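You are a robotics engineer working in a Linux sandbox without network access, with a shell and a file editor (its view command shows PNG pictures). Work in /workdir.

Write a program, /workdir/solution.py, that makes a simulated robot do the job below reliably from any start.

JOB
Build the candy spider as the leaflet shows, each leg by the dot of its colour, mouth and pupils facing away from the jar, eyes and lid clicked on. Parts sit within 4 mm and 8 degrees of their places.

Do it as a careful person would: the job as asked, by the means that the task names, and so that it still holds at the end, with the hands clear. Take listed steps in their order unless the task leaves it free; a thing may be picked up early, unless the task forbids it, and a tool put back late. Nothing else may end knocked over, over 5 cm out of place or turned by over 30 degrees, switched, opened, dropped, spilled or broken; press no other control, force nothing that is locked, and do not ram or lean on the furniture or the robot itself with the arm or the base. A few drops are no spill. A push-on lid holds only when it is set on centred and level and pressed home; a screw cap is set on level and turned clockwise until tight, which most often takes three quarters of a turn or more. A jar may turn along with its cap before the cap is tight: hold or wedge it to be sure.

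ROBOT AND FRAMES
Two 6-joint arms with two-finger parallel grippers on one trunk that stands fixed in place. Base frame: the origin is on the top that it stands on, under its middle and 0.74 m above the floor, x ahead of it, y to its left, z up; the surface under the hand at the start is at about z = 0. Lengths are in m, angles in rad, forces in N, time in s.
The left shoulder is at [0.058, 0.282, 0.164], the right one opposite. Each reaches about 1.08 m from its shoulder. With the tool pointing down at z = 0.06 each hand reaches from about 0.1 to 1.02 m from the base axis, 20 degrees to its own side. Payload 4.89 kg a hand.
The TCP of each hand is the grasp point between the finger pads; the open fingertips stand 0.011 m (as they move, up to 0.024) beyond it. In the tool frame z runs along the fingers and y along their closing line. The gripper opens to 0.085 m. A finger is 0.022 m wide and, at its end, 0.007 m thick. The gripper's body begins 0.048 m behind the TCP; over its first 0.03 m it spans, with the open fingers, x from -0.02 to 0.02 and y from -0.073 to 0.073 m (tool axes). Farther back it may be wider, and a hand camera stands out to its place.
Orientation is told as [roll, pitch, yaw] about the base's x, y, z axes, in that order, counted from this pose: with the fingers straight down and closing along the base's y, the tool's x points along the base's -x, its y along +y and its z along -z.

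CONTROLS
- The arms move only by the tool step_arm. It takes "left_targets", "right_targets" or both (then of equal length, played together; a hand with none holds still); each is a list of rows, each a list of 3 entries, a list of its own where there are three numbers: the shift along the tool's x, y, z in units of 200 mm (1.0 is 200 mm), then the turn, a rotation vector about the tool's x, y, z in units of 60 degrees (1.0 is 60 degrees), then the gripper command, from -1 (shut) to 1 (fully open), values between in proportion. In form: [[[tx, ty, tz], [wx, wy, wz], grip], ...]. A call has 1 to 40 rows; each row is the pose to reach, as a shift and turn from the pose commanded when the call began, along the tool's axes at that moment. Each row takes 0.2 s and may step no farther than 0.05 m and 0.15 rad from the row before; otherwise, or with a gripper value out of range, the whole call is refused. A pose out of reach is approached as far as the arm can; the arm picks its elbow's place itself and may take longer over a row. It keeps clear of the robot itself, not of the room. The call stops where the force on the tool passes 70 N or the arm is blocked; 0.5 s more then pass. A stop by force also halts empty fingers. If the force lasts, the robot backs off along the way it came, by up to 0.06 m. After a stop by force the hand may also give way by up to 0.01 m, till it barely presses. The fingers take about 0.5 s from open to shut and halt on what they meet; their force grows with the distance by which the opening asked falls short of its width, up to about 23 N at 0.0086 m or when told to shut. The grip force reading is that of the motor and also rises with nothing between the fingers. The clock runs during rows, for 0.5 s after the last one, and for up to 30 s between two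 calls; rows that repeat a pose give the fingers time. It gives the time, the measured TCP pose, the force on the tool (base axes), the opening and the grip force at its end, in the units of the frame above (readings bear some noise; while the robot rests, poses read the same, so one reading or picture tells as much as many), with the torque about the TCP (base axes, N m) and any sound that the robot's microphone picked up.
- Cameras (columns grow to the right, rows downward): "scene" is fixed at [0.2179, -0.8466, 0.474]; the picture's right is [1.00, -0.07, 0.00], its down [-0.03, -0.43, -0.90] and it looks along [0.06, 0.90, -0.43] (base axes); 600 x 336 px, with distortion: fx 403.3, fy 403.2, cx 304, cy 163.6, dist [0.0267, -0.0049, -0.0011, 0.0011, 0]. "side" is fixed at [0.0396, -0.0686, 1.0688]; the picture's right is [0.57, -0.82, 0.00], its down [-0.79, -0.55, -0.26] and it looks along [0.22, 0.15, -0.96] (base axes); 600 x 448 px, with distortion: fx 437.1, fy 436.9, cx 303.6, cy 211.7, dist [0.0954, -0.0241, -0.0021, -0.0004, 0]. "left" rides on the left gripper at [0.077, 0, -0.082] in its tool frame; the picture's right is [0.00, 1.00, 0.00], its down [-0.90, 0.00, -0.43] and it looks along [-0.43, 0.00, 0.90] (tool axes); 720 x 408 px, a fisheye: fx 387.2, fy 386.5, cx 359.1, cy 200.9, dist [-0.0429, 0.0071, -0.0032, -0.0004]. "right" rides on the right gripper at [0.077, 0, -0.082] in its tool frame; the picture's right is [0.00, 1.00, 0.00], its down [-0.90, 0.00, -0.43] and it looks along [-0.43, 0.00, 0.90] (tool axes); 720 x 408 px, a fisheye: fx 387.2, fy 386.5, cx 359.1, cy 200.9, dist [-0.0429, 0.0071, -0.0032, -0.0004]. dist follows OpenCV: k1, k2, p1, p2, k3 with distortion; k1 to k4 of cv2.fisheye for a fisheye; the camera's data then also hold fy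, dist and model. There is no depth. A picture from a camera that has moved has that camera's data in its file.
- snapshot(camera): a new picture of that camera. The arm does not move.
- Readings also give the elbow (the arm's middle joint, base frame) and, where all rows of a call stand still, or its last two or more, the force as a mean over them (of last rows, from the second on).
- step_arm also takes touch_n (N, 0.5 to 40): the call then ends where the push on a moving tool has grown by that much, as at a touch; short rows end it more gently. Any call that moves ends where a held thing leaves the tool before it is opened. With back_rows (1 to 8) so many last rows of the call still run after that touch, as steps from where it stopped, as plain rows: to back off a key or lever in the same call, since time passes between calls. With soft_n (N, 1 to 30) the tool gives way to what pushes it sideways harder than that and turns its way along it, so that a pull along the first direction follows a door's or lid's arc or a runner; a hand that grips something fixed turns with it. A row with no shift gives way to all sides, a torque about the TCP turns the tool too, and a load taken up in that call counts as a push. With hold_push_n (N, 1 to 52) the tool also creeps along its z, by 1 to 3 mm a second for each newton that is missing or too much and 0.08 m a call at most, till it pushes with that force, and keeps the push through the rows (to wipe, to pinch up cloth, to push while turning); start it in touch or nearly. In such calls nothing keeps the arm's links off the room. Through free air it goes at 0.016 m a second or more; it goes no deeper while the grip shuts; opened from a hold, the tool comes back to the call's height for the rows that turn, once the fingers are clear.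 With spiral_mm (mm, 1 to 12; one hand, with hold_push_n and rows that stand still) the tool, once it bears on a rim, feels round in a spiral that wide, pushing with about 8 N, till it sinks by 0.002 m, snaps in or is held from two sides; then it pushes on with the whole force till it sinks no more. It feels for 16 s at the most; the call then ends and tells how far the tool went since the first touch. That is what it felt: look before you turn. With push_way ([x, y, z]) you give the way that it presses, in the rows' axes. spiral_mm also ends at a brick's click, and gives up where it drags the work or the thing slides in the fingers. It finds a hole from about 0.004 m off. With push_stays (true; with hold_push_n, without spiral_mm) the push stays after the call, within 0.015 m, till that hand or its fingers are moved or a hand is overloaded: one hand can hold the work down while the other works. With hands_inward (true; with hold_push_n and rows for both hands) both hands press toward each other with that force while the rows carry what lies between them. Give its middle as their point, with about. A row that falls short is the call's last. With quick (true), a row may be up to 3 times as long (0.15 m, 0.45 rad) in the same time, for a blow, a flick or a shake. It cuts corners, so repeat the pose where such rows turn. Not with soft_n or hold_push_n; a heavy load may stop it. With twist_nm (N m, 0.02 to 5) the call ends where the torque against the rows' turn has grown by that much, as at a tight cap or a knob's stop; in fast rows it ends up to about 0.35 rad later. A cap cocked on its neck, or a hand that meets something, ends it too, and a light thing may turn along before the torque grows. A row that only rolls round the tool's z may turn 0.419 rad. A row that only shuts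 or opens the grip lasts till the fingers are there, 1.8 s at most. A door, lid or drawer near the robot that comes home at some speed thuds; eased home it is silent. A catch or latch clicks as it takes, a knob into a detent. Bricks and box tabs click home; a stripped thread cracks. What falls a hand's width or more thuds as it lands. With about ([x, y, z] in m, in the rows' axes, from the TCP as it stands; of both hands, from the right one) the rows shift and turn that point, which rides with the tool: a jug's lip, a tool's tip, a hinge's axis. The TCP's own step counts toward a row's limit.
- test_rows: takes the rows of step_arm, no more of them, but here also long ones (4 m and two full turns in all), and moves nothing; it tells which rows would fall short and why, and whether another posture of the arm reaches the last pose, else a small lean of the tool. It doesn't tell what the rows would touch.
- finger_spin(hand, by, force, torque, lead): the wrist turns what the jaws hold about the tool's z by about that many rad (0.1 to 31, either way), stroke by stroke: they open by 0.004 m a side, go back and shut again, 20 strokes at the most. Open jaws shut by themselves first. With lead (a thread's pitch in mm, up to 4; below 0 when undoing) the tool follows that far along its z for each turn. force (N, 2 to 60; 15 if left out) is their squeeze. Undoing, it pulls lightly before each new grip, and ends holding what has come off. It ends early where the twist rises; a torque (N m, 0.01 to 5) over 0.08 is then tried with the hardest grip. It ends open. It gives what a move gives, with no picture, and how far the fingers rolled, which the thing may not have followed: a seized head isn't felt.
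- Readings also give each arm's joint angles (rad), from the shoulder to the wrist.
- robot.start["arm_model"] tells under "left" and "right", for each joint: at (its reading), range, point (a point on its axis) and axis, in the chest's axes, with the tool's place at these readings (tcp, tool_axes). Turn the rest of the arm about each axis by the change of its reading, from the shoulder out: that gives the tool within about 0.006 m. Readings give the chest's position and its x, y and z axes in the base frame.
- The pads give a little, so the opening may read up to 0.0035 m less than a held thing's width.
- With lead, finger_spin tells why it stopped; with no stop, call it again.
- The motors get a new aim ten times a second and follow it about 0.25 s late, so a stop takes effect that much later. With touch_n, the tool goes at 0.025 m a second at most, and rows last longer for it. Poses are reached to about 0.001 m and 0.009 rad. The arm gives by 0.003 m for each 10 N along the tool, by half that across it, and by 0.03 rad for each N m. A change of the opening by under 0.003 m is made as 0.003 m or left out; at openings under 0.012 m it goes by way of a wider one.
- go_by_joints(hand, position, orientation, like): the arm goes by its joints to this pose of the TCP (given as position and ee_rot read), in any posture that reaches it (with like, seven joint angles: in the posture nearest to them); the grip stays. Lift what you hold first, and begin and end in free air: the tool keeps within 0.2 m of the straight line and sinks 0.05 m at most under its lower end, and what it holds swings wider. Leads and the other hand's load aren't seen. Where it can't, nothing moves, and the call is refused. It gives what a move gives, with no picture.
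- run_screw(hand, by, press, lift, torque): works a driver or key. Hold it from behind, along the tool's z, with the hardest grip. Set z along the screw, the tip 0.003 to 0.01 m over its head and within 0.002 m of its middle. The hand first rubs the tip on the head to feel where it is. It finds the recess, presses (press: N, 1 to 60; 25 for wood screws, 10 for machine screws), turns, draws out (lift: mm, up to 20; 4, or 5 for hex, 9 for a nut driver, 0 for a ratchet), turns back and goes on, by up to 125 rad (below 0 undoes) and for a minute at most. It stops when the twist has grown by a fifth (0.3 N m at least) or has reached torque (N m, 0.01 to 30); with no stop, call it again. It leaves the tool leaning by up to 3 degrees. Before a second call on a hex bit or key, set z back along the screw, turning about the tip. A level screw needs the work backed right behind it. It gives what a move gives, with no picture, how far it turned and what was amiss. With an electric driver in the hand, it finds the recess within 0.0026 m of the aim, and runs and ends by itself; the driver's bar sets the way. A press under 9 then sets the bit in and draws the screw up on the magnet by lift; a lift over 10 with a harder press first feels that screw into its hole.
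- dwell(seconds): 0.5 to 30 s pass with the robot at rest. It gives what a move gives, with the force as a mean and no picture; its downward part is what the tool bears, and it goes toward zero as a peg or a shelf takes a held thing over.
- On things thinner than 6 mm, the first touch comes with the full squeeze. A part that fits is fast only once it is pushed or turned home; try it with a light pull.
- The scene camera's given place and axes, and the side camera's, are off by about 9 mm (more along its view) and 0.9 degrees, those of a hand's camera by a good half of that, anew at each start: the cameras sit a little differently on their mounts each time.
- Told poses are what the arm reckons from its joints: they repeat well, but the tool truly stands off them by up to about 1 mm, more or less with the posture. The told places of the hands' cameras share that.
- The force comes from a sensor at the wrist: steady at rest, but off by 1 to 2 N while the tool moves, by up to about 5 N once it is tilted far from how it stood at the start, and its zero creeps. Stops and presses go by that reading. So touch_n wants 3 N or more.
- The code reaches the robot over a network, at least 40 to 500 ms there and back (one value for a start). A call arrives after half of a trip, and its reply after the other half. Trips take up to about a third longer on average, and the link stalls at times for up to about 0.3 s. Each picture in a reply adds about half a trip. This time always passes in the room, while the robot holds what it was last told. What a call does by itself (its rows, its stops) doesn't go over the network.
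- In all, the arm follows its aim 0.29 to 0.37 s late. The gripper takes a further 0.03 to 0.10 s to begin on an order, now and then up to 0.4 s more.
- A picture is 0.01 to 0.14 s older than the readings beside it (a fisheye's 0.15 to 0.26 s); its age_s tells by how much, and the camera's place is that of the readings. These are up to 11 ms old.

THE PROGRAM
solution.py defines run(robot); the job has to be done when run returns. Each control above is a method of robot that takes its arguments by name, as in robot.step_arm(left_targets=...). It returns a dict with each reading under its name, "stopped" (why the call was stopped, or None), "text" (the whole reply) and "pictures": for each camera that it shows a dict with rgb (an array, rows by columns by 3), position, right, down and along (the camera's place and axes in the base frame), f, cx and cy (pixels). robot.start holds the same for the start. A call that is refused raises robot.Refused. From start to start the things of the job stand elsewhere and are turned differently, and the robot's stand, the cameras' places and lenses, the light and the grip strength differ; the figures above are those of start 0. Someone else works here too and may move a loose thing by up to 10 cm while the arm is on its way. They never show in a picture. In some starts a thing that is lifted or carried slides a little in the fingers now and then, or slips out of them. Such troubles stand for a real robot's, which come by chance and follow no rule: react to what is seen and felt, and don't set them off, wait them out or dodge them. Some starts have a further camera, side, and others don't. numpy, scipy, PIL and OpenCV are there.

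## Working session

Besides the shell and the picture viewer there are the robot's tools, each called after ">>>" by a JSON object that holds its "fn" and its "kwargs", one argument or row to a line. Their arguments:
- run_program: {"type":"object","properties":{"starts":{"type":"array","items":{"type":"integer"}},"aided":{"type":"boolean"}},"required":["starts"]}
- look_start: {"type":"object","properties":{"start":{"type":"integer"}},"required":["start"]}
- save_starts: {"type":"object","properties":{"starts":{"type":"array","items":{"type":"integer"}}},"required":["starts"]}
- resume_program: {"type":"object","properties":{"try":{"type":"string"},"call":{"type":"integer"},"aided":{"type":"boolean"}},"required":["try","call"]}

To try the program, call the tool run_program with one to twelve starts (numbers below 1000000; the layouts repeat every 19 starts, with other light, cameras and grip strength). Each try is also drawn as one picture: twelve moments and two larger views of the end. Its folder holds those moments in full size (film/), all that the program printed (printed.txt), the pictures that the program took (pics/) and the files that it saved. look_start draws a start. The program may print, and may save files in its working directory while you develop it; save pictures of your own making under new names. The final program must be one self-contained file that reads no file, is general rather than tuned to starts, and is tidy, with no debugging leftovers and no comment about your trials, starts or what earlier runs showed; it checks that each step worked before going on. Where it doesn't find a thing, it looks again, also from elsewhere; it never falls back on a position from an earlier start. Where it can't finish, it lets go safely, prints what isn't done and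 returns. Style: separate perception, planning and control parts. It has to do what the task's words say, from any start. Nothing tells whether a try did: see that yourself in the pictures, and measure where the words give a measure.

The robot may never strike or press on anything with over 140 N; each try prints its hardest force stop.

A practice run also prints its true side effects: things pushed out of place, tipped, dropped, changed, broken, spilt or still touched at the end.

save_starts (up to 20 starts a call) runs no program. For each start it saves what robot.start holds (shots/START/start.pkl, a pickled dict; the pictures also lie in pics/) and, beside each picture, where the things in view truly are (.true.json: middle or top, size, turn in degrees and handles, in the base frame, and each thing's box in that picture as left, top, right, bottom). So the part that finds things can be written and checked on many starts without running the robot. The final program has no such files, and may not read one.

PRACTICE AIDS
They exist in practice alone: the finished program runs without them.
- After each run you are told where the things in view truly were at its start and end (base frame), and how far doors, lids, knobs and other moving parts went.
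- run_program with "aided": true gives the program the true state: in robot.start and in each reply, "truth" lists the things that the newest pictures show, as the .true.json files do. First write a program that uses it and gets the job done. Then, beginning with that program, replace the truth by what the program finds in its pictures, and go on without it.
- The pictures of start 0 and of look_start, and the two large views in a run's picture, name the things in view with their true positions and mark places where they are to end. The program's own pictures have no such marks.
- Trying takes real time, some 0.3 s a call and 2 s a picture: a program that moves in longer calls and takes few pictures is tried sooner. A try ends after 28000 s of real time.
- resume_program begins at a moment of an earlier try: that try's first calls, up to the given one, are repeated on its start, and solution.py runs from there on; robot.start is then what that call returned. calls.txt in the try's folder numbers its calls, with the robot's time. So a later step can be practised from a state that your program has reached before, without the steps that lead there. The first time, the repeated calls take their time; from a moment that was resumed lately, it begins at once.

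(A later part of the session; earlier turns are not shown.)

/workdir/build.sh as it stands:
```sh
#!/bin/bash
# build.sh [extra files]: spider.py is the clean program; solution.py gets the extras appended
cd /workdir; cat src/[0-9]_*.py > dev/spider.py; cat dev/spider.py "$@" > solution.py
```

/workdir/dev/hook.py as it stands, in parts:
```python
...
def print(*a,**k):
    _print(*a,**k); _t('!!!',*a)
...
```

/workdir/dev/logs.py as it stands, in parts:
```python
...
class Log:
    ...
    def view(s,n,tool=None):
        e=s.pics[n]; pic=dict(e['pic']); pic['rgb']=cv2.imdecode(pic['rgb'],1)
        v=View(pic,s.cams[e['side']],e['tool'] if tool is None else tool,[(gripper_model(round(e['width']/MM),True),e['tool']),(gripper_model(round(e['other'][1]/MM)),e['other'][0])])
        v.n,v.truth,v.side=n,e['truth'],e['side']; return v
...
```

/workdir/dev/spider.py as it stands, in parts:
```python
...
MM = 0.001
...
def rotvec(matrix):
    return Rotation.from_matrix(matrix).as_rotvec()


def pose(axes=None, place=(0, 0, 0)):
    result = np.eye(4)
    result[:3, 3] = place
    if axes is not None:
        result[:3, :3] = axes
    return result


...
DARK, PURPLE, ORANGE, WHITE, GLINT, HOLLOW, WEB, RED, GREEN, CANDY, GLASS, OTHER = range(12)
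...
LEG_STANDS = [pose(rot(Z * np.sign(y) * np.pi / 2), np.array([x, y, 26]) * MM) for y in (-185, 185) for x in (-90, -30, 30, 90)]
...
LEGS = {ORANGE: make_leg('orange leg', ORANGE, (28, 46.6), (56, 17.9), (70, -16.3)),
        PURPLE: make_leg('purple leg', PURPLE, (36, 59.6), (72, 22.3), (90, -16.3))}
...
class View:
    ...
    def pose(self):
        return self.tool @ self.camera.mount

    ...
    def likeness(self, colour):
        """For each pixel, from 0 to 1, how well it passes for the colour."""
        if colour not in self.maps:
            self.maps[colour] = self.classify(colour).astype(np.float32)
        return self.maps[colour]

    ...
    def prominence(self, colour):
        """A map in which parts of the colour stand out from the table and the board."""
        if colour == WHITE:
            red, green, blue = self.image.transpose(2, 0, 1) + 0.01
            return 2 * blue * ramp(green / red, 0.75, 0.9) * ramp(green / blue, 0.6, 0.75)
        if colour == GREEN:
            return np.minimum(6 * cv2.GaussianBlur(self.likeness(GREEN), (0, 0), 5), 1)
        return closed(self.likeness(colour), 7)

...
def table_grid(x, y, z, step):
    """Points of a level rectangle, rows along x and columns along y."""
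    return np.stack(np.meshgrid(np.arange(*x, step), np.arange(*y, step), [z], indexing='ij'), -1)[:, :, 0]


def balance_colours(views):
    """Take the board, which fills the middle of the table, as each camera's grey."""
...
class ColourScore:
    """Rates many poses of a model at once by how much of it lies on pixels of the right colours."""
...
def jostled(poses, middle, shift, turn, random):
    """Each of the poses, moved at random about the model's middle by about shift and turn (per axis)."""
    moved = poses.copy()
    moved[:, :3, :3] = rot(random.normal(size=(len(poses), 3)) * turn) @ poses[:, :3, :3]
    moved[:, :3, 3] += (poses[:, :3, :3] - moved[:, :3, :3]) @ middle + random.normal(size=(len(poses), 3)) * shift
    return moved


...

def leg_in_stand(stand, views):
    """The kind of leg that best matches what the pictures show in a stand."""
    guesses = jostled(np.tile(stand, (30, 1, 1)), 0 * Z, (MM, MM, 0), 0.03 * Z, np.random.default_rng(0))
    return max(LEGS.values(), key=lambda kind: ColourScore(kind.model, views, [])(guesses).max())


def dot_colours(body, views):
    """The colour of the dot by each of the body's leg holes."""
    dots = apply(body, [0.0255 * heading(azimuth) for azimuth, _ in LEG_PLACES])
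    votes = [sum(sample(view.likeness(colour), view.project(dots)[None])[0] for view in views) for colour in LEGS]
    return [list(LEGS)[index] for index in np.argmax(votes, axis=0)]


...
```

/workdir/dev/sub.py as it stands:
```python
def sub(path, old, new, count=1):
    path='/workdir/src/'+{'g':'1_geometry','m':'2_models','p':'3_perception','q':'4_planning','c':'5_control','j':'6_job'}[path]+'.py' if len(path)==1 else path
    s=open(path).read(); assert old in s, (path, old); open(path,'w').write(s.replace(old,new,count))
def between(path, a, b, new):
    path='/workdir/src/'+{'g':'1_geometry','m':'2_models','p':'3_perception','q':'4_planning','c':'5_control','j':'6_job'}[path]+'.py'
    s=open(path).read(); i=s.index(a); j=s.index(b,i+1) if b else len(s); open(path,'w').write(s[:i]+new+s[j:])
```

```bash
cd /workdir && cat src/5_control.py src/6_job.py | head -400
```

```text
# ----------------------------------------------------------------------------------------------
# Control
# ----------------------------------------------------------------------------------------------


class Setback(Exception):
    """A step didn't go as planned; it may be tried again."""


class Mishap(Setback):
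    """Something fell or was bumped, so that the scene may have changed."""


class OutOfReach(Setback):
    """The arm fell short of its aim."""


class Missing(Setback):
    """A search didn't turn up the part."""


class BodyLost(Setback):
    """The body isn't where it was last seen."""


@dataclass(eq=False)
class Load:
    """A held part, its grip, and its pose in the tool frame as last measured."""
    thing: Thing
    grip: Grip
    hold: np.ndarray


class Hand:
    """One arm with its gripper and camera. tool is the pose as read, aim the pose as commanded."""

    def __init__(self, robot, side):
        self.robot, self.side = robot, side
        self.camera, self.other, self.load, self.dropped = Camera(), None, None, None
        self.clicks = 0
        self.read(robot.start)
        self.aim, self.opening = self.tool, min(self.width, OPEN)

    def read(self, reply):
        axes = Rotation.from_euler('xyz', reply[self.side + '_ee_rot']).as_matrix() @ DOWN
        self.tool = pose(axes, reply[self.side + '_position'])
        self.width = max(reply[self.side + '_grip_width'], 0.0)
        if self.load:
            self.load.thing.pose = self.tool @ self.load.hold
            if self.width < self.load.grip.width / 2:
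                self.dropped, self.load = self.load.thing, None

    def reckon(self, goal, stopped):
        """Keep track of the commanded pose, which each reading tells only to about 0.5 mm."""
        if stopped:
            along = unit((goal - self.aim)[:3, 3])
            goal = shifted(goal, along * (along @ (self.tool - goal)[:3, 3]))
        miss = untwist(inv(goal) @ self.tool)
        if norm(miss[:3]) < 2 * MM and norm(miss[3:]) < 0.014:
            miss *= np.repeat([0.25, 0.2 * (gap(self.aim, goal)[1] > 0.05)], 3)
        self.aim = goal @ twist(miss)

    def send(self, poses, **options):
        """One call of step_arm; true if it ended early."""
        steps = [untwist(inv(self.aim) @ tool) for tool in poses]
        grip = float(2 * self.opening / OPEN - 1)
        rows = [[(step[:3] / 0.2).tolist(), (step[3:] / (np.pi / 3)).tolist(), grip] for step in steps]
        loads = [hand for hand in (self, self.other) if hand.load]
        reply = self.robot.step_arm(**{self.side + '_targets': rows}, **options)
        self.read(reply)
        self.other.read(reply)
        self.reckon(poses[-1], reply['stopped'] is not None)
        self.clicks += any('snap' in line or 'click' in line for line in reply['text'].splitlines() if 'heard' in line)
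        for hand in loads:
            if not hand.load:
                raise Mishap(f'the {hand.dropped.kind.name} left the fingers')
        if 'out of reach' in reply['text']:
            raise OutOfReach(f'the {self.side} hand fell short of its aim')
        return reply['stopped'] is not None

    def follow(self, poses, stride=0.045, **options):
        """Move through poses; true if a touch ended the move."""
        poses = list(poses)
        while poses:
            rows, last = [], self.aim
            while poses and len(rows) < 39 and gap(self.aim, last)[1] < 2.7:
                step = untwist(inv(last) @ poses[0])
                count = int(max(norm(step[:3]) / stride, norm(step[3:]) / 0.135)) + 1
                last = poses.pop(0) if count == 1 else last @ twist(step / count)
                rows.append(last)
            if self.send(rows + rows[-1:], **options):
                if 'touch_n' not in options:
                    raise Mishap(f'the {self.side} hand was stopped on its way')
                return True
        return False

    def shift(self, by, stride=0.008, **options):
        return self.follow([shifted(self.aim, by)], stride, **options)

    def set_opening(self, opening):
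        if abs(opening - self.opening) > MM:
            self.opening = opening
            self.send([self.aim] * 2)

    def back_off(self):
        self.shift(-APPROACH * self.aim[:3, 2], 0.012)

    def grasp(self, thing, grip):
        """From the approach pose, close the fingers on a part."""
        tool, opening = thing.pose @ grip.tool, self.opening
        if self.follow([shifted(tool, -0.8 * APPROACH * tool[:3, 2]), tool], 0.005, touch_n=5):
            if gap(self.tool, tool)[0] > 2.5 * MM:
                self.back_off()
                raise Setback(f'the fingers met something on their way to the {thing.kind.name}')
            grip = replace(grip, tool=inv(thing.pose) @ self.aim)
        self.set_opening(0.0)
        if abs(self.width - grip.width) > 4 * MM:
            self.set_opening(opening)
            self.back_off()
            raise Setback(f'the fingers did not close on the {thing.kind.name}')
        self.load = Load(thing, grip, inv(grip.tool))

    def line_up(self, frame):
        """Bring the held part to a nearby pose, with most care for the end that leads into the seat."""
        thing, tool = self.load.thing, frame @ inv(self.load.hold)
        if gap(self.tool, tool)[1] > 0.012:
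            self.follow([tool], 0.008)
        tip = thing.kind.model.outline[:, 2].min() * Z
        place = self.tool[:3, 3] + apply(frame, tip) - apply(thing.pose, tip)
        self.follow([pose(self.aim[:3, :3], place)], 0.008)

    def lower(self, height, push):
        """Lower the held part's origin to a height, or till it takes a force of push."""
        self.shift(Z * (height - self.load.thing.pose[2, 3]), 2 * MM, touch_n=push)

    def release(self):
        self.load = None
        self.set_opening(min(self.width + RELEASE, OPEN))
        self.back_off()

    def press(self, top, force):
        """Press down with the shut fingers on what lies beneath them at the height top."""
        start = self.aim
        self.shift(Z * (top + fingertip(0.0) + 3 * MM - start[2, 3]), 0.005, touch_n=5)
        self.shift(-0.018 * Z, 1.5 * MM, touch_n=force)
        self.follow([start], 0.008)

    def look(self):
        picture = self.robot.snapshot(camera=self.side)['pictures'][self.side]
        grippers = [(gripper_model(round(hand.width / MM), hand is self), hand.tool) for hand in (self, self.other)]
        return View(picture, self.camera, self.tool, grippers)


# ----------------------------------------------------------------------------------------------
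# The job
# ----------------------------------------------------------------------------------------------

ATTEMPTS = 10
NUDGES = np.array([(0, 0), (1.5, 0), (-1.5, 0), (0, 1.3), (0, -1.3), (3, 0), (-3, 0), (1.5, 1.3), (-1.5, -1.3)]) * MM


class Scout:
    """Moves the hands about, and keeps the scene up to date from their pictures."""

    def __init__(self, scene, planner, hands):
        self.scene, self.planner, self.hands = scene, planner, hands
        self.body = Thing(BODY, np.eye(4))

    def go(self, hand, tool):
        """Bring a hand to a pose through free air, if need be with the other hand out of the way."""
        path = self.planner.route(hand, tool)
        if path is None and not hand.other.load and self.park(hand.other):
            path = self.planner.route(hand, tool)
        if path is None:
            raise Setback(f'no free way for the {hand.side} hand')
        hand.follow(path)

    def park(self, hand):
        """Take a hand to its side of the table; true if it has moved."""
        parking = self.planner.parking(hand)
        path = self.planner.route(hand, parking) if gap(hand.tool, parking)[0] > 0.01 else None
        if path:
            hand.follow(path)
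        return bool(path)

    def pictures(self, hand, poses, count=99):
        """Views from the first count of the poses that the hand can get to."""
        views = []
        for tool in poses:
            path = self.planner.route(hand, tool)
            if path is None:
                continue
            try:
                hand.follow(path)
            except OutOfReach:
                continue
            hand.set_opening(OPEN)
            views.append(hand.look())
            if len(views) == count:
                break
        return views

    def overview(self, attempt):
        views = []
        for hand in self.hands:
            if not hand.load:
                if not hand.other.load:
                    self.park(hand.other)
                views += self.pictures(hand, self.planner.overview_poses(hand, attempt))
        return views

    def find_body(self):
        """Look the table over till the body is found; gives the views taken."""
        views = []
        for attempt in range(3):
            views += self.overview(attempt)
            if self.hands[0].camera.balance is None:
                balance_colours(views)
            fits = [locate(BODY, place, 0.04, nearest(views, place, 1), [], [BOARD_TOP])
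                    for place in sightings(BODY.cue, views, [])[:3]]
            if fits and max(fit.support for fit in fits) > 0.75 * BODY.proof:
                self.scene.move(self.body, max(fits, key=lambda fit: fit.support).pose)
                return views
        raise BodyLost('the body is not to be seen')

    def first_look(self):
        """Find the body, calibrate the cameras on it, and note the other parts; gives the dots' colours."""
        views = self.find_body()
        self.scene.things.append(self.body)
        self.scene.board = pose(None, self.body.pose[:3, 3] * (1, 1, 0))
        for hand in self.hands[::-1]:
            self.park(hand.other)
            close = self.pictures(hand, self.planner.calibration_poses(hand, self.body.pose[:3, 3]))
            found = calibrate(hand.camera, close, self.body.pose)
            if found is None:
                raise Setback(f"the {hand.side} camera doesn't show the body's dots")
            self.body.pose = found
        self.scene.board = shifted(self.body.pose, -Z * self.body.pose[2, 3])
        for stand in (self.scene.board @ stand for stand in LEG_STANDS):
            self.scene.things.append(Thing(leg_in_stand(stand, nearest(views, stand[:3, 3], 3)), stand, sure=True))
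        for kind in (JAR, LID, HEAD, EYE, EYE):
            self.scene.things += itertools.islice(self.candidates(kind, views), 1)
        return dot_colours(self.body.pose, close)

    def candidates(self, kind, views):
        """Yield parts of a kind that the views seem to show, apart from those known."""
        solids = self.scene.solids()
        for place in sightings(kind.cue, views, solids)[:5]:
            fit = locate(kind, place, kind.cue.spread, nearest(views, place, 3), solids, [self.scene.floor(place)])
            if fit.support > 0.75 * kind.proof:
                yield Thing(kind, fit.pose)

    def close_views(self, thing, count, liking=None):
        """Views of a part from several sides, by the hand on its side where that can get there."""
        views = []
        for hand in sorted(self.hands, key=lambda hand: -SIDES[hand.side] * thing.middle[1]):
            if len(views) < count and not hand.load:
                if not hand.other.load:
                    self.park(hand.other)
                poses = self.planner.viewpoints(hand, thing, 0.125 + 1.1 * thing.kind.model.radius, liking)
                views += self.pictures(hand, poses, count - len(views))
        return views

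    def survey(self, thing):
        """Measure a loose part's pose from close by, following it if it has moved a little; false if it isn't there."""
        kind = thing.kind
        for _ in range(3):
            expected, solids = thing.middle, self.scene.solids([thing])
            views = self.close_views(thing, 4 if kind is EYE else 3)
            if not views:
                return False
            raised = tilt_of(thing.pose) < 0.5 and thing.pose[2, 3] > 0.024
            fit = locate(kind, expected, 0.008, views, solids, self.scene.floors(expected), thing.pose if raised else None)
            for place in [place for place in sightings(kind.cue, views, solids) if norm(place - expected) < 0.14][:2]:
                if norm((apply(fit.pose, kind.model.middle) - place)[:2]) > kind.cue.spread or fit.support < 1.2 * kind.proof:
                    other = locate(kind, place, kind.cue.spread, views, solids, self.scene.floors(place))
                    fit = max(fit, other, key=lambda fit: fit.merit)
            thing.pose = fit.pose
            if fit.support < 0.75 * kind.proof or norm(thing.middle - expected) < 0.03:
                break
        thing.sure = fit.support > kind.proof
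        return thing.sure

    def search(self, kind):
        """Look the table over for one more part of a kind; gives it, or None."""
        for attempt in range(3):
            for thing in self.candidates(kind, self.overview(attempt)):
                self.scene.things.append(thing)
                if self.survey(thing):
                    return thing
                self.scene.forget(thing)
        return None

    def find(self, kind, near):
        """A loose part of a kind, well measured: a known one, those that lie first, or else one that a search turns up."""
        known = [thing for thing in self.scene.things if thing.kind is kind and thing.base is None and thing.balks < 3]
        for thing in sorted(known, key=lambda thing: (tilt_of(thing.pose) < 0.5, norm(thing.middle - near))):
            if thing.sure or self.survey(thing):
                return thing
            self.scene.forget(thing)
        thing = self.search(kind)
        if thing is None:
            raise Missing(f'no {kind.name} is to be found')
        return thing

    def follow_up(self, thing):
        """Find where a part has fallen."""
        place, lying = thing.middle * (1, 1, 0) + Z * thing.kind.cue.height, rot(X * np.pi / 2)
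        thing.pose = pose(lying, place - lying @ thing.kind.model.middle)
        if not self.survey(thing):
            self.scene.forget(thing)
            self.search(thing.kind)

    def confirm(self, hand, thing):
        """Check from the approach pose that a part is still there; a leg's place is corrected too."""
        fit = fit_edges(thing.kind.model, thing.pose, [hand.look()], self.scene.solids([thing]), level_slack(2 * MM, 0.005))
        if fit.support < 0.7 * thing.kind.proof or gap(fit.pose, thing.pose)[0] > 4 * MM:
            raise Setback(f'the {thing.kind.name} is no longer where it was')
        if not thing.kind.stands:
            thing.pose = fit.pose

    def track(self, views, slot):
        """Measure the body in views of the spider, and the head too if the slot sits on that."""
        fit = register(views, self.body.pose, self.scene.solids([self.body]))
        if fit.support < BODY.proof:
            raise BodyLost('the body is no longer where it was')
        self.scene.move(self.body, fit.pose)
        if slot.base.kind is HEAD:
            head = slot.base.thing
            fit = refit_seated(HEAD, slot.base.pose, views, self.scene.solids([head]))
            if fit.support > 0.75 * HEAD.proof:
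                self.scene.move(head, fit.pose)

    def measure_hold(self, hand, views):
        """Find how the held part lies in the fingers."""
        load, thing = hand.load, hand.load.thing
        fit = refit_held(thing.kind, load.grip, hand.tool, views, self.scene.solids([thing]))
        if fit.support < 0.6 * thing.kind.proof:
            raise Setback(f"the {thing.kind.name} doesn't lie in the fingers as it should")
        thing.pose, load.hold = fit.pose, inv(hand.tool) @ fit.pose
        distance, angle = gap(load.hold, inv(load.grip.tool))
        if distance > 6 * MM or angle > 0.12:
            load.grip = replace(load.grip, tool=inv(load.hold), play=0.03)


def nearest(views, place, count):
    """The views that show place from nearest by."""
    showing = [view for view in views if view.shows(view.project(place), 20)] or views
    return sorted(showing, key=lambda view: norm(view.pose[:3, 3] - place))[:count]


def misfit(thing, frame):
    """Distance and angle by which a part is off a pose; a round part may have any turn."""
    distance = norm(thing.middle - apply(frame, thing.kind.model.middle))
    return distance, tilt_of(inv(frame) @ thing.pose) if thing.kind.model.round else gap(thing.pose, frame)[1]


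class Builder:
    """Fills the spider's slots one by one, and checks each."""

    def __init__(self, robot):
        self.hands = left, right = [Hand(robot, side) for side in SIDES]
        left.other, right.other = right, left
        self.scene = Scene()
        self.planner = Planner(self.scene, self.hands)
        self.scout = Scout(self.scene, self.planner, self.hands)
        self.slots, self.setback = [], None

    def build(self):
        try:
            self.slots = leaflet_steps(self.scout.body, self.scout.first_look())
        except Setback as setback:
            print(f'Nothing is built: {setback}.')
        for slot in self.slots:
            if slot.base.thing:
                self.persist(slot)
        self.finish()

    def persist(self, slot):
        """Try for a slot till it is filled, or there is no more hope."""
        for _ in range(ATTEMPTS):
            try:
                self.recover()
                self.fill(slot)
            except Setback as setback:
                print(f'{slot.name}: {setback}')
                self.setback = setback
            if slot.thing or isinstance(self.setback, Missing):
                return

    def fill(self, slot):
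        """Put a part into a slot, or else lay one so that it can go there next time."""
        thing = self.scout.find(slot.kind, slot.pose[:3, 3])
        move = self.planner.to_seat(thing, slot)
        if move:
            self.pick(move, thing)
        else:
            lift, move = self.planner.handover(thing, slot)
            if move is None:
                self.lay_anew(thing)
```

```bash
cd /workdir && cat src/5_control.py src/6_job.py | tail -n +401; cat dev/hook.py; cat dev/logs.py; cat dev/st.py; cat dev/sub.py
```

```text
                return
            self.pick(lift, thing)
            self.hand_over(lift, move, thing)
        clicks = sum(hand.clicks for hand in self.hands)
        seat = inv(slot.base.thing.pose) @ move.goal
        self.insert(move.hand, slot, seat)
        upright = levelled(move.hand.tool @ pose(DOWN))[:3, :3] @ DOWN
        self.inspect(move.hand, slot, thing)
        if slot.kind.clicks:
            self.click_on(move.hand, thing, upright, clicks)
        slot.thing, thing.base, thing.pose = thing, slot.base.thing, slot.pose

    def lay_anew(self, thing):
        move = self.planner.to_rest(thing)
        if move is None:
            thing.sure, thing.balks = False, thing.balks + 1
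            raise Setback(f'there is no way to take the {thing.kind.name}')
        self.pick(move, thing)
        self.put_down(move)

    def pick(self, move, thing):
        thing.sure = False
        hand, tool = move.hand, thing.pose @ move.grip.tool
        self.planner.failed.append((hand, tool))
        self.scout.park(hand.other)
        self.scout.go(hand, shifted(tool, -APPROACH * tool[:3, 2]))
        hand.set_opening(move.opening)
        self.scout.confirm(hand, thing)
        hand.grasp(thing, move.grip)
        hand.shift(Z * (thing.kind.stroke + 0.012))
        self.planner.failed.pop()

    def hand_over(self, lift, move, thing):
        giver, taker = lift.hand, move.hand
        self.scout.go(giver, lift.goal @ inv(giver.load.hold))
        taker.set_opening(move.opening)
        for _ in range(2):
            tool = thing.pose @ move.grip.tool
            self.scout.go(taker, shifted(tool, -APPROACH * tool[:3, 2]))
            self.scout.measure_hold(giver, [taker.look(), giver.look()])
        taker.grasp(thing, move.grip)
        giver.release()
        self.scout.park(giver)

    def put_down(self, move):
        """Set the held part on the board, by touch."""
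        hand, thing = move.hand, move.hand.load.thing
        self.scout.go(hand, shifted(move.goal, 0.02 * Z) @ inv(hand.load.hold))
        hand.lower(move.goal[2, 3] - SET_DOWN - 0.004, 3.5)
        hand.release()
        if not thing.kind.stands and tilt_of(move.goal) < 1.3:
            hand.dropped = thing

    def insert(self, hand, slot, seat):
        """Carry the held part to its seat, line it up by sight, lower it by touch and let go."""
        thing, base = hand.load.thing, slot.base.thing
        self.scout.go(hand, shifted(self.planner.hover(slot.kind, base.pose @ seat), 4 * MM * Z) @ inv(hand.load.hold))
        self.scout.pictures(hand.other, self.planner.observer_poses(hand), 1)
        for nudge in NUDGES:
            self.align(hand, slot, shifted(seat, base.pose[:3, :3].T @ (hand.tool[:3, :2] @ nudge * (X + Y))))
            hand.lower((base.pose @ seat)[2, 3] - 0.5 * MM, slot.kind.push)
            self.measure(hand, slot)
            distance, angle = misfit(thing, base.pose @ seat)
            if (thing.pose - base.pose @ seat)[2, 3] < 3 * MM + 1.5 * MM * slot.kind.clicks and distance < 6 * MM and angle < 0.12:
                hand.release()
                return
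            hand.shift(Z * (self.planner.hover(slot.kind, base.pose @ seat) - thing.pose)[2, 3])
        raise Setback("the part doesn't go in")

    def align(self, hand, slot, seat):
        """Bring the held part to just above its seat."""
        thing = hand.load.thing
        for _ in range(4):
            self.measure(hand, slot)
            goal = slot.base.thing.pose @ seat
            hover = self.planner.hover(slot.kind, goal)
            distance, angle = norm((thing.pose - hover)[:2, 3]), misfit(thing, hover)[1]
            if distance > 0.008 or angle > 0.1:
                if not self.planner.can_handle(hand, thing, Grip(inv(hand.load.hold), 0), goal, hand.width + RELEASE, 0):
                    raise Setback('the part has slid too far in the fingers')
                self.scout.go(hand, hover @ inv(hand.load.hold))
            hand.line_up(hover)
            if distance < 2 * MM and angle < 0.035:
                return

    def measure(self, hand, slot):
        views = [hand.look(), hand.other.look()]
        self.scout.track(views, slot)
        self.scout.measure_hold(hand, views)

    def inspect(self, hand, slot, thing):
        """Check that a part sits in its slot; an eye is seen from the front, for its pupil."""
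        if slot.kind is EYE:
            views = self.scout.close_views(thing, 3, lambda way: 1.4 * way @ (slot.pose[:3, 0] + Z))
        else:
            views = [hand.look(), hand.other.look()]
        self.scout.track(views, slot)
        solids = self.scene.solids([thing])
        if slot.kind is EYE:
            fit = locate(EYE, thing.middle, 3 * MM, views, solids, [slot.pose[2, 3]])
        else:
            fit = refit_seated(slot.kind, slot.pose, views, solids)
        thing.pose = fit.pose
        distance, angle = misfit(thing, slot.pose)
        if fit.support < 0.7 * slot.kind.proof or distance > 3.5 * MM or angle > slot.kind.leeway:
            raise Setback("the part doesn't sit in its place")

    def click_on(self, hand, thing, axes, clicks):
        """Press a seated part home with the fingertips; clicks is how many had been heard before it was set on."""
        top = apply(thing.pose, thing.kind.model.outline[:, 2].max() * Z)
        self.scout.park(hand.other)
        self.scout.go(hand, pose(axes, top + Z * (fingertip(0.0) + 0.025)))
        hand.set_opening(0.0)
        for force in (24, 36):
            hand.press(top[2], force)
            if sum(hand.clicks for hand in self.hands) > clicks:
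                return
        raise Setback("the part doesn't click")

    def recover(self):
        """After a setback: get the hands clear, put down what they hold, and find what has moved."""
        setback, self.setback = self.setback, None
        for hand in self.hands:
            if isinstance(setback, Mishap) and hand.tool[2, 3] < 0.2 and not hand.load:
                hand.shift(0.03 * Z, touch_n=15)
        for hand in self.hands:
            if hand.load:
                if not hand.other.load:
                    self.scout.park(hand.other)
                hand.shift(0.03 * Z, touch_n=15)
        if isinstance(setback, BodyLost):
            self.scout.find_body()
        for hand in self.hands:
            if hand.load:
                self.let_go(hand)
        for hand in self.hands:
            if hand.dropped:
                thing, hand.dropped = hand.dropped, None
                self.scout.follow_up(thing)

    def let_go(self, hand):
        """Put the held part down: in a free spot, or else on whatever is beneath it."""
        thing, move = hand.load.thing, self.planner.to_rest(hand.load.thing, hand)
        if move and self.planner.route(hand, shifted(move.goal, 0.02 * Z) @ inv(hand.load.hold)):
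            self.put_down(move)
        else:
            hand.lower(thing.pose[2, 3] - thing.lowest, 3.5)
            hand.release()
            hand.dropped = thing

    def finish(self):
        """Leave the hands empty and clear, and tell what isn't done."""
        for hand in self.hands:
            try:
                if hand.load:
                    hand.shift(0.03 * Z, touch_n=15)
                    self.let_go(hand)
                self.scout.park(hand)
            except Setback as setback:
                print(f'{hand.side} hand: {setback}')
        undone = [slot.name for slot in self.slots if slot.thing is None]
        if undone:
            print('Not done: ' + ', '.join(undone) + '.')


def run(robot):
    Builder(robot).build()


# ---------------- development trace (not part of the program) ----------------
import pickle as _pk, time as _tm, traceback as _tb, os as _os, json as _js
np.set_printoptions(linewidth=200,suppress=True,precision=4)
_LOG=[]; _TR=open('trace.txt','w'); _N=[0,0]; _TRUTH={}; _CFG=globals().get('_CFG',{})
_NAMES={'spider body':BODY,'globe jar':JAR,'cobweb lid':LID,'spider head':HEAD,'googly eye':EYE,'short spider leg':LEGS[ORANGE],'long spider leg':LEGS[PURPLE]}
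_KINDS={k.name:k for k in _NAMES.values()}
def _t(*a): _print(*a,file=_TR,flush=True)
_print=print
def print(*a,**k):
    _print(*a,**k); _t('!!!',*a)
class _Robot:
    def __init__(s,r): s.r=r; s.start=r.start; s.truth=None; s.last=r.start; s.seen=[]
    def snapshot(s,**k):
        r=s.r.snapshot(**k); _N[0]+=1; s.truth=r.get('truth'); s.pic=r['pictures'][k['camera']]; return r
    def step_arm(s,**k):
        side='left' if 'left_targets' in k else 'right'; rows=k[side+'_targets']
        r=s.last=s.r.step_arm(**k); _N[0]+=1
        extra=[l for l in r['text'].split('\n') if l.strip() and not l.startswith(('left_','right_','left joints','right joints','chest','time','stopped'))]
        _t(f'    #{_N[0]} {side[0]} n{len(rows)} t{r["time"]:.0f}',np.array(r[side+'_position']),'F',np.array(r[side+'_ft_force']),'w',r[side+'_grip_width'],{a:b for a,b in k.items() if 'targets' not in a} or '',(r['stopped'] or '')[:80],extra or '')
        return r
    def __getattr__(s,n): return getattr(s.r,n)
_look=Hand.look
def _hlook(h):
    v=_look(h); pic=dict(h.robot.pic); pic['rgb']=cv2.imencode('.jpg',pic['rgb'],[1,97,cv2.IMWRITE_JPEG_SAMPLING_FACTOR,cv2.IMWRITE_JPEG_SAMPLING_FACTOR_444])[1]
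    v.n=_N[0]; v.truth=h.robot.truth
    _LOG.append(dict(n=v.n,pic=pic,side=h.side,tool=h.tool,width=h.width,other=(h.other.tool,h.other.width),truth=v.truth,camera=dict(h.camera.__dict__)))
    return v
Hand.look=_hlook
def _key(m):
    for k in _NAMES.values():
        if k.model is m: return k.name
    return 'leaflet' if m is LEAFLET else STANDS.index(m)
def _err(kind,T,views):
    tr=[t for v in views for t in (v.truth or []) if _NAMES.get(t['name']) is kind]
    if not tr: return ''
    mid=apply(T,kind.model.middle); t=min(tr[::-1],key=lambda t:norm(np.array(t['centre'])-mid))
    yaw=np.degrees(np.arctan2(T[1,0],T[0,0]))-(t['yaw']+(90 if kind is BODY else 0 if 'leg' in kind.name else -90))
    return f'ERR {((mid-t["centre"])*1000).round(1)} '+('' if kind.model.round else f'yaw {(yaw+180)%360-180:.1f} ')+f'tilt {np.degrees(tilt_of(T)):.1f}/{t["tilt"]}'
def _rec(fn,views,solids,**k): _LOG.append(dict(fn=fn,views=[(v.n,v.tool) for v in views],solids=[(_key(m),T) for m,T in solids],**k))
_locate=locate
def locate(kind,place,spread,views,solids,floors,hint=None):
    t0=_tm.time(); f=_locate(kind,place,spread,views,solids,floors,hint)
    _rec('locate',views,solids,kind=kind.name,place=place,spread=spread,floors=floors,hint=hint,out=f.pose,support=f.support)
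    _t(f'  locate {kind.name} {[v.n for v in views]} at {apply(f.pose,kind.model.middle).round(4)} tilt {np.degrees(tilt_of(f.pose)):.0f} s{f.support:.2f} m{f.merit:.2f}',_err(kind,f.pose,views),f'{_tm.time()-t0:.1f}s'); return f
_refit=refit
def refit(kind,start,views,solids,*a):
    f=_refit(kind,start,views,solids,*a)
    _rec('refit',views,solids,kind=kind.name,start=start,out=f.pose,support=f.support,more=a,held=a[1][1]<0.5*MM)
    _t(f'  refit {kind.name} {[v.n for v in views]} d {(start[:3,:3].T@(apply(f.pose,kind.model.middle)-apply(start,kind.model.middle))*1000).round(1)} r {np.degrees(rotvec(start[:3,:3].T@f.pose[:3,:3])).round(1)} s{f.support:.2f}',_err(kind,f.pose,views)); return f
_register=register
def register(views,body,solids):
    _rec('register',views,solids,start=body); before=[v.tool for v in views]; f=_register(views,body,solids)
    _t(f'  register d {((f.pose-body)[:2,3]*1000).round(1)} r {np.degrees(rotvec(f.pose[:3,:3]@body[:3,:3].T))[2]:.2f} s{f.support:.2f} others',*[((apply(v.tool@inv(b),body[:3,3])-body[:3,3])*1000).round(1)[:2] for v,b in zip(views[1:],before[1:])],_err(BODY,f.pose,views)); return f
def _wrap(cls,name,show):
    fn=getattr(cls,name)
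    def w(s,*a,**k):
        t0=_tm.time(); r=fn(s,*a,**k); _t(show(s,r,*a),f'{_tm.time()-t0:.1f}s'); return r
    setattr(cls,name,w)
def _mv(m): return f'{m.hand.side} cl {m.grip.tool[:3,1].round(2)} po {m.grip.tool[:3,2].round(2)} at {m.grip.tool[:3,3].round(3)} open {m.opening:.3f} goal {m.goal[:3,3].round(3)} tilt {np.degrees(tilt_of(m.goal)):.0f}' if m else 'None'
_wrap(Planner,'choose',lambda s,m,th,goals,*a:f'  choose {th.kind.name} of {len(goals)}: '+_mv(m))
_wrap(Planner,'handover',lambda s,m,*a:'  handover '+(' | '.join(map(_mv,m))))
_wrap(Hand,'lower',lambda s,r,h,*a:f'  lower short {(s.load.thing.pose[2,3]-h)*1000:.1f}')
_misfit=misfit
def misfit(thing,frame):
    r=_misfit(thing,frame); T=inv(frame)@thing.pose; tip=thing.kind.model.outline[:,2].min()*Z
    _t(f'  misfit {thing.kind.name} {r[0]*1000:.1f}mm {np.degrees(r[1]):.1f}deg tip {((apply(T,tip)-tip)*1000).round(1)} rot {np.degrees(rotvec(T[:3,:3])).round(1)}'); return r
_confirm=Scout.confirm
def _sconfirm(s,hand,thing):
    global fit_edges
    fe=fit_edges
    def spy(model,start,views,solids,*a):
        f=fe(model,start,views,solids,*a); _rec('confirm',views,solids,kind=thing.kind.name,start=start,out=f.pose,support=f.support)
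        _t(f'  confirm {thing.kind.name} {[v.n for v in views]} d {((f.pose-start)[:3,3]*1000).round(1)} s{f.support:.2f}',_err(thing.kind,f.pose,views)); return f
    fit_edges=spy
    try: return _confirm(s,hand,thing)
    finally: fit_edges=fe
Scout.confirm=_sconfirm
def _state(b):
    T=b.scene.things; ix=lambda t: None if t is None else T.index(t)
    return dict(things=[(t.kind.name,t.pose,ix(t.base),t.sure) for t in T],board=b.scene.board,slots=[ix(s.thing) for s in b.slots],colours=b._colours,
                hands=[(dict(h.camera.__dict__),h.tool,h.aim,h.width,h.opening) for h in b.hands],last={k:v for k,v in b.hands[0].robot.last.items() if k!='pictures'})
_fill=Builder.fill
def _bfill(s,slot):
    _t(f'== {slot.name} (call {_N[0]}, {_tm.time()-_T0:.0f}s)'); _LOG.append(dict(state=_state(s),call=_N[0],slot=slot.name))
    if _CFG.get('stop') and _CFG['stop'](s,slot): raise SystemExit
    return _fill(s,slot)
Builder.fill=_bfill
_first=Scout.first_look
def _sfirst(s):
    S=_CFG.get('state')
    if not S: c=_first(s)
    else:
        T=[Thing(_KINDS[k],P,None,sure) for k,P,_,sure in S['things']]
        for t,(_,_,b,_) in zip(T,S['things']): t.base=None if b is None else T[b]
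        s.body.pose=T[0].pose
        for t in T: t.base=s.body if t.base is T[0] else t.base
        s.scene.things[:]=[s.body]+T[1:]; s.scene.board=S['board']; c=S['colours']
        for h,(cam,h.tool,h.aim,h.width,h.opening) in zip(s.hands,S['hands']): h.camera.__dict__.update(cam)
    _B[0]._colours=c; return c
Scout.first_look=_sfirst
_steps=leaflet_steps
def leaflet_steps(body,colours):
    slots=_steps(body,colours); S=_CFG.get('state')
    for slot,i in zip(slots,S['slots'] if S else []): slot.thing=None if i is None else _B[0].scene.things[i]
    return slots
_persist=Builder.persist
def _bpersist(s,slot):
    if slot.thing is None and not (_CFG.get('skip') and _CFG['skip'](slot)): _persist(s,slot)
Builder.persist=_bpersist
_B=[None]; _T0=_tm.time()
def run(robot):
    R=_Robot(robot)
    if _CFG.get('resume'):
        path,call=_CFG['resume']; _N[0]=call
        _CFG['state']=[e['state'] for e in _pk.load(open(f'/workdir/runs/{path}/log.pkl','rb')) if e.get('call')==call][-1]; R.start=R.last=_CFG['state']['last']
    try: _B[0]=Builder(R); _B[0].build()
    except SystemExit: pass
    except Exception: _t(_tb.format_exc()); raise
    finally: _pk.dump(_LOG,open('log.pkl','wb')); _t('END',_N[0],f'{_tm.time()-_T0:.0f}s')
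from data import *
NAMES={k.name:k for k in KINDS.values()}
class Log:
    def __init__(s,run):
        s.path=glob.glob(f'/workdir/runs/{run}')[0]; s.L=pickle.load(open(s.path+'/log.pkl','rb')); s.pics={e['n']:e for e in s.L if 'pic' in e}; s.calls=[e for e in s.L if 'fn' in e]
        s.cams={}
        for side in SIDES:
            c=Camera(); c.__dict__.update([e for e in s.pics.values() if e['side']==side][-1]['camera']); s.cams[side]=c
    def view(s,n,tool=None):
        e=s.pics[n]; pic=dict(e['pic']); pic['rgb']=cv2.imdecode(pic['rgb'],1)
        v=View(pic,s.cams[e['side']],e['tool'] if tool is None else tool,[(gripper_model(round(e['width']/MM),True),e['tool']),(gripper_model(round(e['other'][1]/MM)),e['other'][0])])
        v.n,v.truth,v.side=n,e['truth'],e['side']; return v
    def args(s,c):
        return [s.view(n,T) for n,T in c['views']],[(NAMES[k].model if k in NAMES else LEAFLET if k=='leaflet' else STANDS[k],T) for k,T in c['solids']]
    def call(s,n,fn=None): return [c for c in s.calls if c['views'] and n in [a for a,_ in c['views']] and (c['fn']==fn if fn else c['fn']!='register')][-1]
    def show(s,ns,name='o',size=400,cols=4,r=None):
        ims=[];lab=[]
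        for n in ns:
            c=s.call(n); V,S=s.args(c)
            for v in V: ims.append(overlay(v,NAMES[c['kind']].model,c['out'],size=size,solids=S,r=r)); lab.append(v.n)
        sheet(ims,cols,name,1,lab)
    def raw(s,ns,name='o',cols=2,scale=1): sheet([gam(s.view(n).rgb,0.8) for n in ns],cols,name,scale,ns)
from data import *; import pickle,time
from t_plan import Stub
KN={k.name:k for k in [BODY]+PARTS}
def states(run): return [(e['call'],e['slot']) for e in pickle.load(open(f'/workdir/runs/{run}/log.pkl','rb')) if 'state' in e]
def restore(run,call,which=-1):
    S=[e['state'] for e in pickle.load(open(f'/workdir/runs/{run}/log.pkl','rb')) if e.get('call')==call][which]
    sc=Scene(); T=[Thing(KN[k],P,None,sure) for k,P,_,sure in S['things']]
    for t,(_,_,b,_) in zip(T,S['things']): t.base=None if b is None else T[b]
    sc.things=T; sc.board=S['board']
    L,R=Stub('left'),Stub('right'); L.other,R.other=R,L; P=Planner(sc,[L,R])
    for h,(cam,h.tool,h.aim,h.width,h.opening) in zip((L,R),S['hands']): h.camera.__dict__.update(cam)
    slots=leaflet_steps(T[0],S['colours'])
    for s,i in zip(slots,S['slots']): s.thing=None if i is None else T[i]
    return sc,P,slots
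def mv(m): return f'{m.hand.side} cl {m.grip.tool[:3,1].round(2)} po {m.grip.tool[:3,2].round(2)} at {m.grip.tool[:3,3].round(3)} open {m.opening:.3f} goal {m.goal[:3,3].round(3)} tilt {np.degrees(tilt_of(m.goal)):.0f}' if m else 'None'
def sub(path, old, new, count=1):
    path='/workdir/src/'+{'g':'1_geometry','m':'2_models','p':'3_perception','q':'4_planning','c':'5_control','j':'6_job'}[path]+'.py' if len(path)==1 else path
    s=open(path).read(); assert old in s, (path, old); open(path,'w').write(s.replace(old,new,count))
def between(path, a, b, new):
    path='/workdir/src/'+{'g':'1_geometry','m':'2_models','p':'3_perception','q':'4_planning','c':'5_control','j':'6_job'}[path]+'.py'
    s=open(path).read(); i=s.index(a); j=s.index(b,i+1) if b else len(s); open(path,'w').write(s[:i]+new+s[j:])
```

```bash
cd /workdir && cat dev/data.py | head -60; cat dev/check.py; ls runs | tail -30; cat py
```

```text
import glob,pickle,sys; sys.path.insert(0,'/workdir/dev')
from spider import *
from view import sheet,grid,gam
np.set_printoptions(linewidth=200,suppress=True,precision=4)
SETS={int(d.split('start')[1]):d for d in sorted(glob.glob('/workdir/runs/01[23]_start*'))}
def load_views(path):
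    cams={'left':Camera(),'right':Camera()}; out=[]
    for e in pickle.load(open(path+'/log.pkl','rb')):
        if 'pic' not in e: continue
        pic=dict(e['pic']); pic['rgb']=cv2.imdecode(pic['rgb'],1)
        v=View(pic,cams[e['side']],e['tool'],[(gripper_model(round(w/MM),T is e['tool']),T) for T,w in ((e['tool'],e['width']),e['other'])])
        v.tag,v.side,v.truth,v.entry=e['tag'],e['side'],e['truth'],e; out.append(v)
    balance_colours([v for v in out if v.tag=="over"])
    return out
KINDS={'spider body':BODY,'globe jar':JAR,'cobweb lid':LID,'spider head':HEAD,'googly eye':EYE,'short spider leg':LEGS[ORANGE],'long spider leg':LEGS[PURPLE]}
def truth_things(V):
    seen={}
    for v in V:
        for t in v.truth:
            if t['name'] in KINDS: seen[(t['name'],round(t['centre'][0],2),round(t['centre'][1],2))]=t
    out=[]
    for t in seen.values():
        k=KINDS[t['name']]; A=rot(Z*np.radians(t['yaw']+(90 if k is BODY else 0 if 'leg' in k.name else -90)))
        th=Thing(k,pose(A,np.array(t['centre'])-A@k.model.middle)); th.t=t; out.append(th)
    return out
def calibrated(s):
    V=load_views(SETS[s]); M=pickle.load(open('/workdir/dev/mounts.pkl','rb'))[s]
    for v in V: v.camera.mount=M[v.side]
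    return V
def overlay(v,model,T,r=None,size=300,solids=()):
    c=v.project(apply(T,model.middle)); r=r or int(1.15*model.radius*387/norm(v.pose[:3,3]-apply(T,model.middle))); k=size/(2*r)
    M=np.array([[k,0,(r-c[0])*k],[0,k,(r-c[1])*k]]); im=cv2.warpAffine(gam(v.rgb,0.8),M,(size,size),flags=cv2.INTER_CUBIC)
    o=Outline(v,model,T,solids,3); off,tr=o.match(np.zeros(len(o.points)),1.0)
    for p,t in zip(o.pixels@M[:,:2].T+M[:,2],tr): cv2.circle(im,tuple(p.round().astype(int)),1,(0,255,0) if t>0.4 else (255,0,0),-1)
    return im
"""summary of traces: check.py RUNPREFIX"""
import sys,glob,re
for d in sorted(glob.glob(f'/workdir/runs/{sys.argv[1]}*'),key=lambda d:int(d.split('start')[1])):
    T=open(d+'/trace.txt').read().splitlines(); out=[]; cur=None
    for l in T:
        if l.startswith('== '): cur=[l[3:].split(' (')[0].replace(' degrees','').replace(' leg at ',''),re.search(r'call (\d+)',l)[1],0,[]]; out.append(cur)
        elif 'lower short' in l and cur: cur[2]+=1
        elif l.startswith('!!!') and cur: cur[3].append(l[4:].split(': ',1)[-1])
        elif l.startswith('  choose') and 'of 1:' not in l and 'of 12:' not in l and 'None' not in l and cur: cur[3].append('rest'+re.search(r'tilt (\d+)',l)[1])
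        elif l.startswith('  handover') and 'None' not in l and cur: cur[3].append('handover')
        elif l.startswith('Traceback'): out.append(['CRASH','',0,[]])
    print(d.split('/')[-1],T[-1],'|','; '.join(f'{n}#{c}'+(f' x{k}' if k>1 else '')+(f' {m}' if m else '') for n,c,k,m in out if k!=1 or m))
013_start15
013_start16
013_start3
013_start5
013_start8
013_start9
014_start1
014_start3
015_start1
015_start3
016_start1
017_start1
018_start1
018_start2
018_start3
019_start11
019_start14
019_start15
019_start4
019_start8
020_start4
021_start14
022_start10
022_start17
022_start18
022_start30
022_start32
022_start35
022_start6
022_start7
#!/bin/bash
PYTHONPATH=/workdir/dev:$PYTHONPATH exec python "$@"
```

```bash
cd /workdir && head -60 runs/022_start6/trace.txt | cut -c1-220; cat runs/022_start6/printed.txt | head; ./py - <<'EOF'
from logs import *
L=Log('022_start7')
print(sorted(L.pics)[:30])
e=L.pics[sorted(L.pics)[0]]
for t in e['truth']: print(t)
EOF
```

```text
    #1 r n16 t4 [ 0.3602 -0.4702  0.33  ] F [ 0.3 -0.2 -0.7] w 0.0853   
    #2 l n9 t7 [0.4542 0.4202 0.3201] F [ 0.6 -0.4  0.2] w 0.0853   
    #4 l n13 t10 [0.4342 0.14   0.3198] F [1.  0.5 0.4] w 0.0853   
    #6 l n12 t14 [0.1741 0.1003 0.3194] F [1.  0.2 0.8] w 0.0853   
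    #8 l n15 t18 [0.2643 0.4203 0.3197] F [ 0.6 -0.7  0.1] w 0.0853   
    #10 l n7 t20 [0.3603 0.4704 0.3303] F [ 0.1 -0.6  0.3] w 0.0853   
    #11 r n8 t23 [ 0.4543 -0.4199  0.3197] F [-0.2 -1.3 -1.2] w 0.0853   
    #13 r n13 t27 [ 0.4345 -0.1403  0.3207] F [-0.1 -1.6 -0.9] w 0.0853   
    #15 r n12 t30 [ 0.1747 -0.1001  0.3199] F [ 0.3 -1.2 -0.9] w 0.0853   
    #17 r n15 t34 [ 0.2644 -0.4206  0.3201] F [ 0.  -0.5 -0.6] w 0.0853   
  locate body [5] at [ 0.3685 -0.0124  0.017 ] tilt 0 s0.87 m1.78 ERR [ 0.5 -2.4  0. ] yaw 0.4 tilt 0.1/0 0.2s
    #19 r n23 t41 [0.3479 0.0978 0.1659] F [-0.4 -0.5 -0.1] w 0.0853   
    #21 r n10 t44 [ 0.3484 -0.1225  0.1656] F [-0.5 -0.3 -0.4] w 0.0853   
    #23 r n7 t46 [ 0.4087 -0.0123  0.0989] F [-0.1 -0.7 -0.1] w 0.0853   
    #25 r n8 t49 [ 0.2534 -0.0124  0.1797] F [-0.3  0.6  0.5] w 0.0853   
    #27 r n21 t54 [ 0.3945 -0.0457  0.1215] F [-1.2  0.9  0.9] w 0.0853   
    #29 r n9 t57 [0.314  0.0032 0.1273] F [ 1.  -0.1 -0.5] w 0.0853   
    #31 r n24 t63 [0.385  0.0191 0.1226] F [-0.2  0.3 -0.7] w 0.0853   
    #32 r n4 t65 [0.3942 0.0205 0.1212] F [ 0.1 -0.2 -0.9] w 0.0853   
    #34 r n7 t68 [ 0.3144 -0.0281  0.1266] F [-0.3  0.5  0.7] w 0.0853   
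!!! Nothing is built: the right camera doesn't show the body's dots.
    #36 r n27 t75 [ 0.3601 -0.4704  0.3292] F [-0.5  0.1 -0.4] w 0.0853   
END 36 49s
Nothing is built: the right camera doesn't show the body's dots.
[3, 5, 7, 9, 12, 14, 16, 18, 20, 22, 24, 26, 28, 30, 33, 35, 38, 40, 42, 44, 46, 48, 51, 53, 56, 58, 60, 63, 69, 70]
{'name': 'spider body', 'centre': [0.368, -0.01, 0.017], 'size': [0.102, 0.207, 0.022], 'yaw': -90.0, 'tilt': 0, 'foot_top_z': [0.006, 0.028]}
{'name': 'long spider leg', 'centre': [0.264, 0.22, 0.051], 'size': [0.104, 0.014, 0.092], 'yaw': 90.0, 'tilt': 0, 'foot_top_z': [0.004, 0.097]}
{'name': 'short spider leg', 'centre': [0.264, -0.23, 0.044], 'size': [0.084, 0.014, 0.079], 'yaw': -90.0, 'tilt': 0, 'foot_top_z': [0.004, 0.084]}
{'name': 'short spider leg', 'centre': [0.324, -0.23, 0.044], 'size': [0.084, 0.014, 0.079], 'yaw': -90.0, 'tilt': 0, 'foot_top_z': [0.004, 0.084]}
{'name': 'long spider leg', 'centre': [0.324, 0.22, 0.051], 'size': [0.104, 0.014, 0.092], 'yaw': 90.0, 'tilt': 0, 'foot_top_z': [0.004, 0.097]}
{'name': 'long spider leg', 'centre': [0.384, 0.22, 0.051], 'size': [0.104, 0.014, 0.092], 'yaw': 90.0, 'tilt': 0, 'foot_top_z': [0.004, 0.097]}
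{'name': 'short spider leg', 'centre': [0.384, -0.23, 0.044], 'size': [0.084, 0.014, 0.079], 'yaw': -90.0, 'tilt': 0, 'foot_top_z': [0.004, 0.084]}
{'name': 'short spider leg', 'centre': [0.444, -0.23, 0.044], 'size': [0.084, 0.014, 0.079], 'yaw': -90.0, 'tilt': 0, 'foot_top_z': [0.004, 0.084]}
{'name': 'long spider leg', 'centre': [0.444, 0.22, 0.051], 'size': [0.104, 0.014, 0.092], 'yaw': 90.0, 'tilt': 0, 'foot_top_z': [0.004, 0.097]}
{'name': 'spider head', 'centre': [0.223, 0.354, 0.04], 'size': [0.048, 0.048, 0.068], 'yaw': 61.0, 'tilt': 0, 'foot_top_z': [0.006, 0.074]}
{'name': 'globe jar', 'centre': [0.504, -0.349, 0.044], 'size': [0.058, 0.058, 0.076], 'yaw': 130.0, 'tilt': 0, 'foot_top_z': [0.006, 0.082]}
{'name': 'googly eye', 'centre': [0.396, 0.412, 0.017], 'size': [0.022, 0.022, 0.022], 'yaw': -23.0, 'tilt': 0, 'foot_top_z': [0.006, 0.028]}
{'name': 'googly eye', 'centre': [0.491, 0.328, 0.017], 'size': [0.022, 0.022, 0.022], 'yaw': 132.0, 'tilt': 0, 'foot_top_z': [0.006, 0.028]}
{'name': 'cobweb lid', 'centre': [0.306, -0.429, 0.014], 'size': [0.046, 0.046, 0.015], 'yaw': 55.0, 'tilt': 0, 'foot_top_z': [0.006, 0.021]}
```

```bash
cd /workdir && cat > /tmp/e1.py <<'EOF'
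from sub import *
# A: jar cue
sub('p',"""            return np.minimum(6 * cv2.GaussianBlur(self.likeness(GREEN), (0, 0), 5), 1)
""","""            return (np.minimum(6 * cv2.GaussianBlur(self.likeness(GREEN), (0, 0), 5), 1) + self.likeness(CANDY)) / 2
""")
between('p','def leg_in_stand','def dot_colours','''def locate_rack(place, views):
    """Find the row of stands near place by the legs in them; gives its pose and the kind of leg in each stand."""
    kinds, random = list(LEGS.values()), np.random.default_rng(0)
    scores = {kind: ColourScore(kind.model, views, []) for kind in kinds}

    def rate(poses):
        return np.array([[scores[kind](poses @ stand) for kind in kinds] for stand in LEG_STANDS])

    shifts = table_grid((-0.12, 0.121), (-0.12, 0.121), 0.0, 0.006).reshape(-1, 3)
    tries = np.array([pose(None, place + shift) for shift in shifts])
    for scale in 0.5 ** np.arange(6):
        rates = rate(tries)
        best = rates.max(1).sum(0).argmax()
        board, held = tries[best], rates[:, :, best].argmax(1)
        tries = np.r_[[board], jostled(np.tile(board, (80, 1, 1)), 0 * Z, 4 * MM * scale * (X + Y), 0.02 * scale * Z, random)]
    return board, [kinds[index] for index in held]


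''')
EOF
./py /tmp/e1.py && ./build.sh dev/hook.py && cat > dev/t_rack.py <<'EOF'
from logs import *; import time,os
for d in sorted(glob.glob('/workdir/runs/022_*')+glob.glob('/workdir/runs/019_*')):
    run=os.path.basename(d); L=Log(run)
    if run=='022_start6': balance_colours([L.view(n) for n in sorted(L.pics)[:8]])
    V=[L.view(n) for n in sorted(L.pics)[:8]]
    legs={(round(t['centre'][0],2),round(t['centre'][1],2)):t for v in V for t in v.truth if 'leg' in t['name']}
    body=[t for v in V for t in v.truth if 'body' in t['name']][0]
    mid=np.array(body['centre'])-(0.0145,0,0.017)
    st=[e['state'] for e in L.L if 'state' in e]
    t0=time.time(); B,K=locate_rack(mid+np.r_[np.random.uniform(-.08,.08,2),0],V)
    print(run,len(legs),((B[:3,3]-mid)*1000).round(1),np.degrees(rotvec(B[:3,:3])[2]).round(2),''.join(k.name[0] for k in K),f'{time.time()-t0:.1f}s', 'old',((st[0]['board'][:3,3]-mid)*1000).round(1) if st else '', np.degrees(rotvec(st[0]['board'][:3,:3])[2]).round(2) if st else '')
EOF
./py dev/t_rack.py
```

```text
019_start11 8 [ 0.5 -1.1  0. ] 0.01 oooopppp 4.6s old [ 0.4 -0.2  0. ] -0.05
019_start14 8 [ 0.8 -1.5  0. ] 0.09 oooopppp 4.5s old [ 0.4 -0.   0. ] -0.03
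019_start15 8 [ 0.3 -0.1  0. ] 0.06 oooopppp 4.4s old [0.6 0.4 0. ] -0.02
019_start4 8 [ 0.5 -0.6  0. ] 0.06 oooopppp 4.4s old [ 0.6 -0.2  0. ] 0.03
019_start8 8 [2.1 1.3 0. ] 0.27 oooopppp 4.6s old [ 0.5 -0.1  0. ] 0.03
022_start10 8 [ 0.5 -0.6  0. ] 0.0 oooopppp 4.4s old [ 0.5 -0.1  0. ] 0.01
022_start17 8 [ 1.1 -1.2  0. ] 0.05 oooopppp 4.3s old [0.4 0.  0. ] -0.0
022_start18 8 [ 0.6 -0.3  0. ] 0.1 oooopppp 4.5s old [ 0.3 -0.1  0. ] 0.03
022_start30 8 [ 0.2 -1.9  0. ] -0.09 oooopppp 4.3s old [ 0.6 -0.4  0. ] -0.01
022_start32 8 [1.  0.5 0. ] 0.09 oooopppp 4.2s old [ 0.7 -0.   0. ] 0.03
022_start35 8 [ 0.5 -0.7  0. ] -0.02 oooopppp 4.2s old [0.7 0.  0. ] -0.01
022_start6 8 [ 1.6 -0.3  0. ] 0.11 oooopppp 4.0s old  
022_start7 8 [ 0.7 -0.4  0. ] 0.13 oooopppp 4.0s old [-0.1  0.3  0. ] 0.0
```

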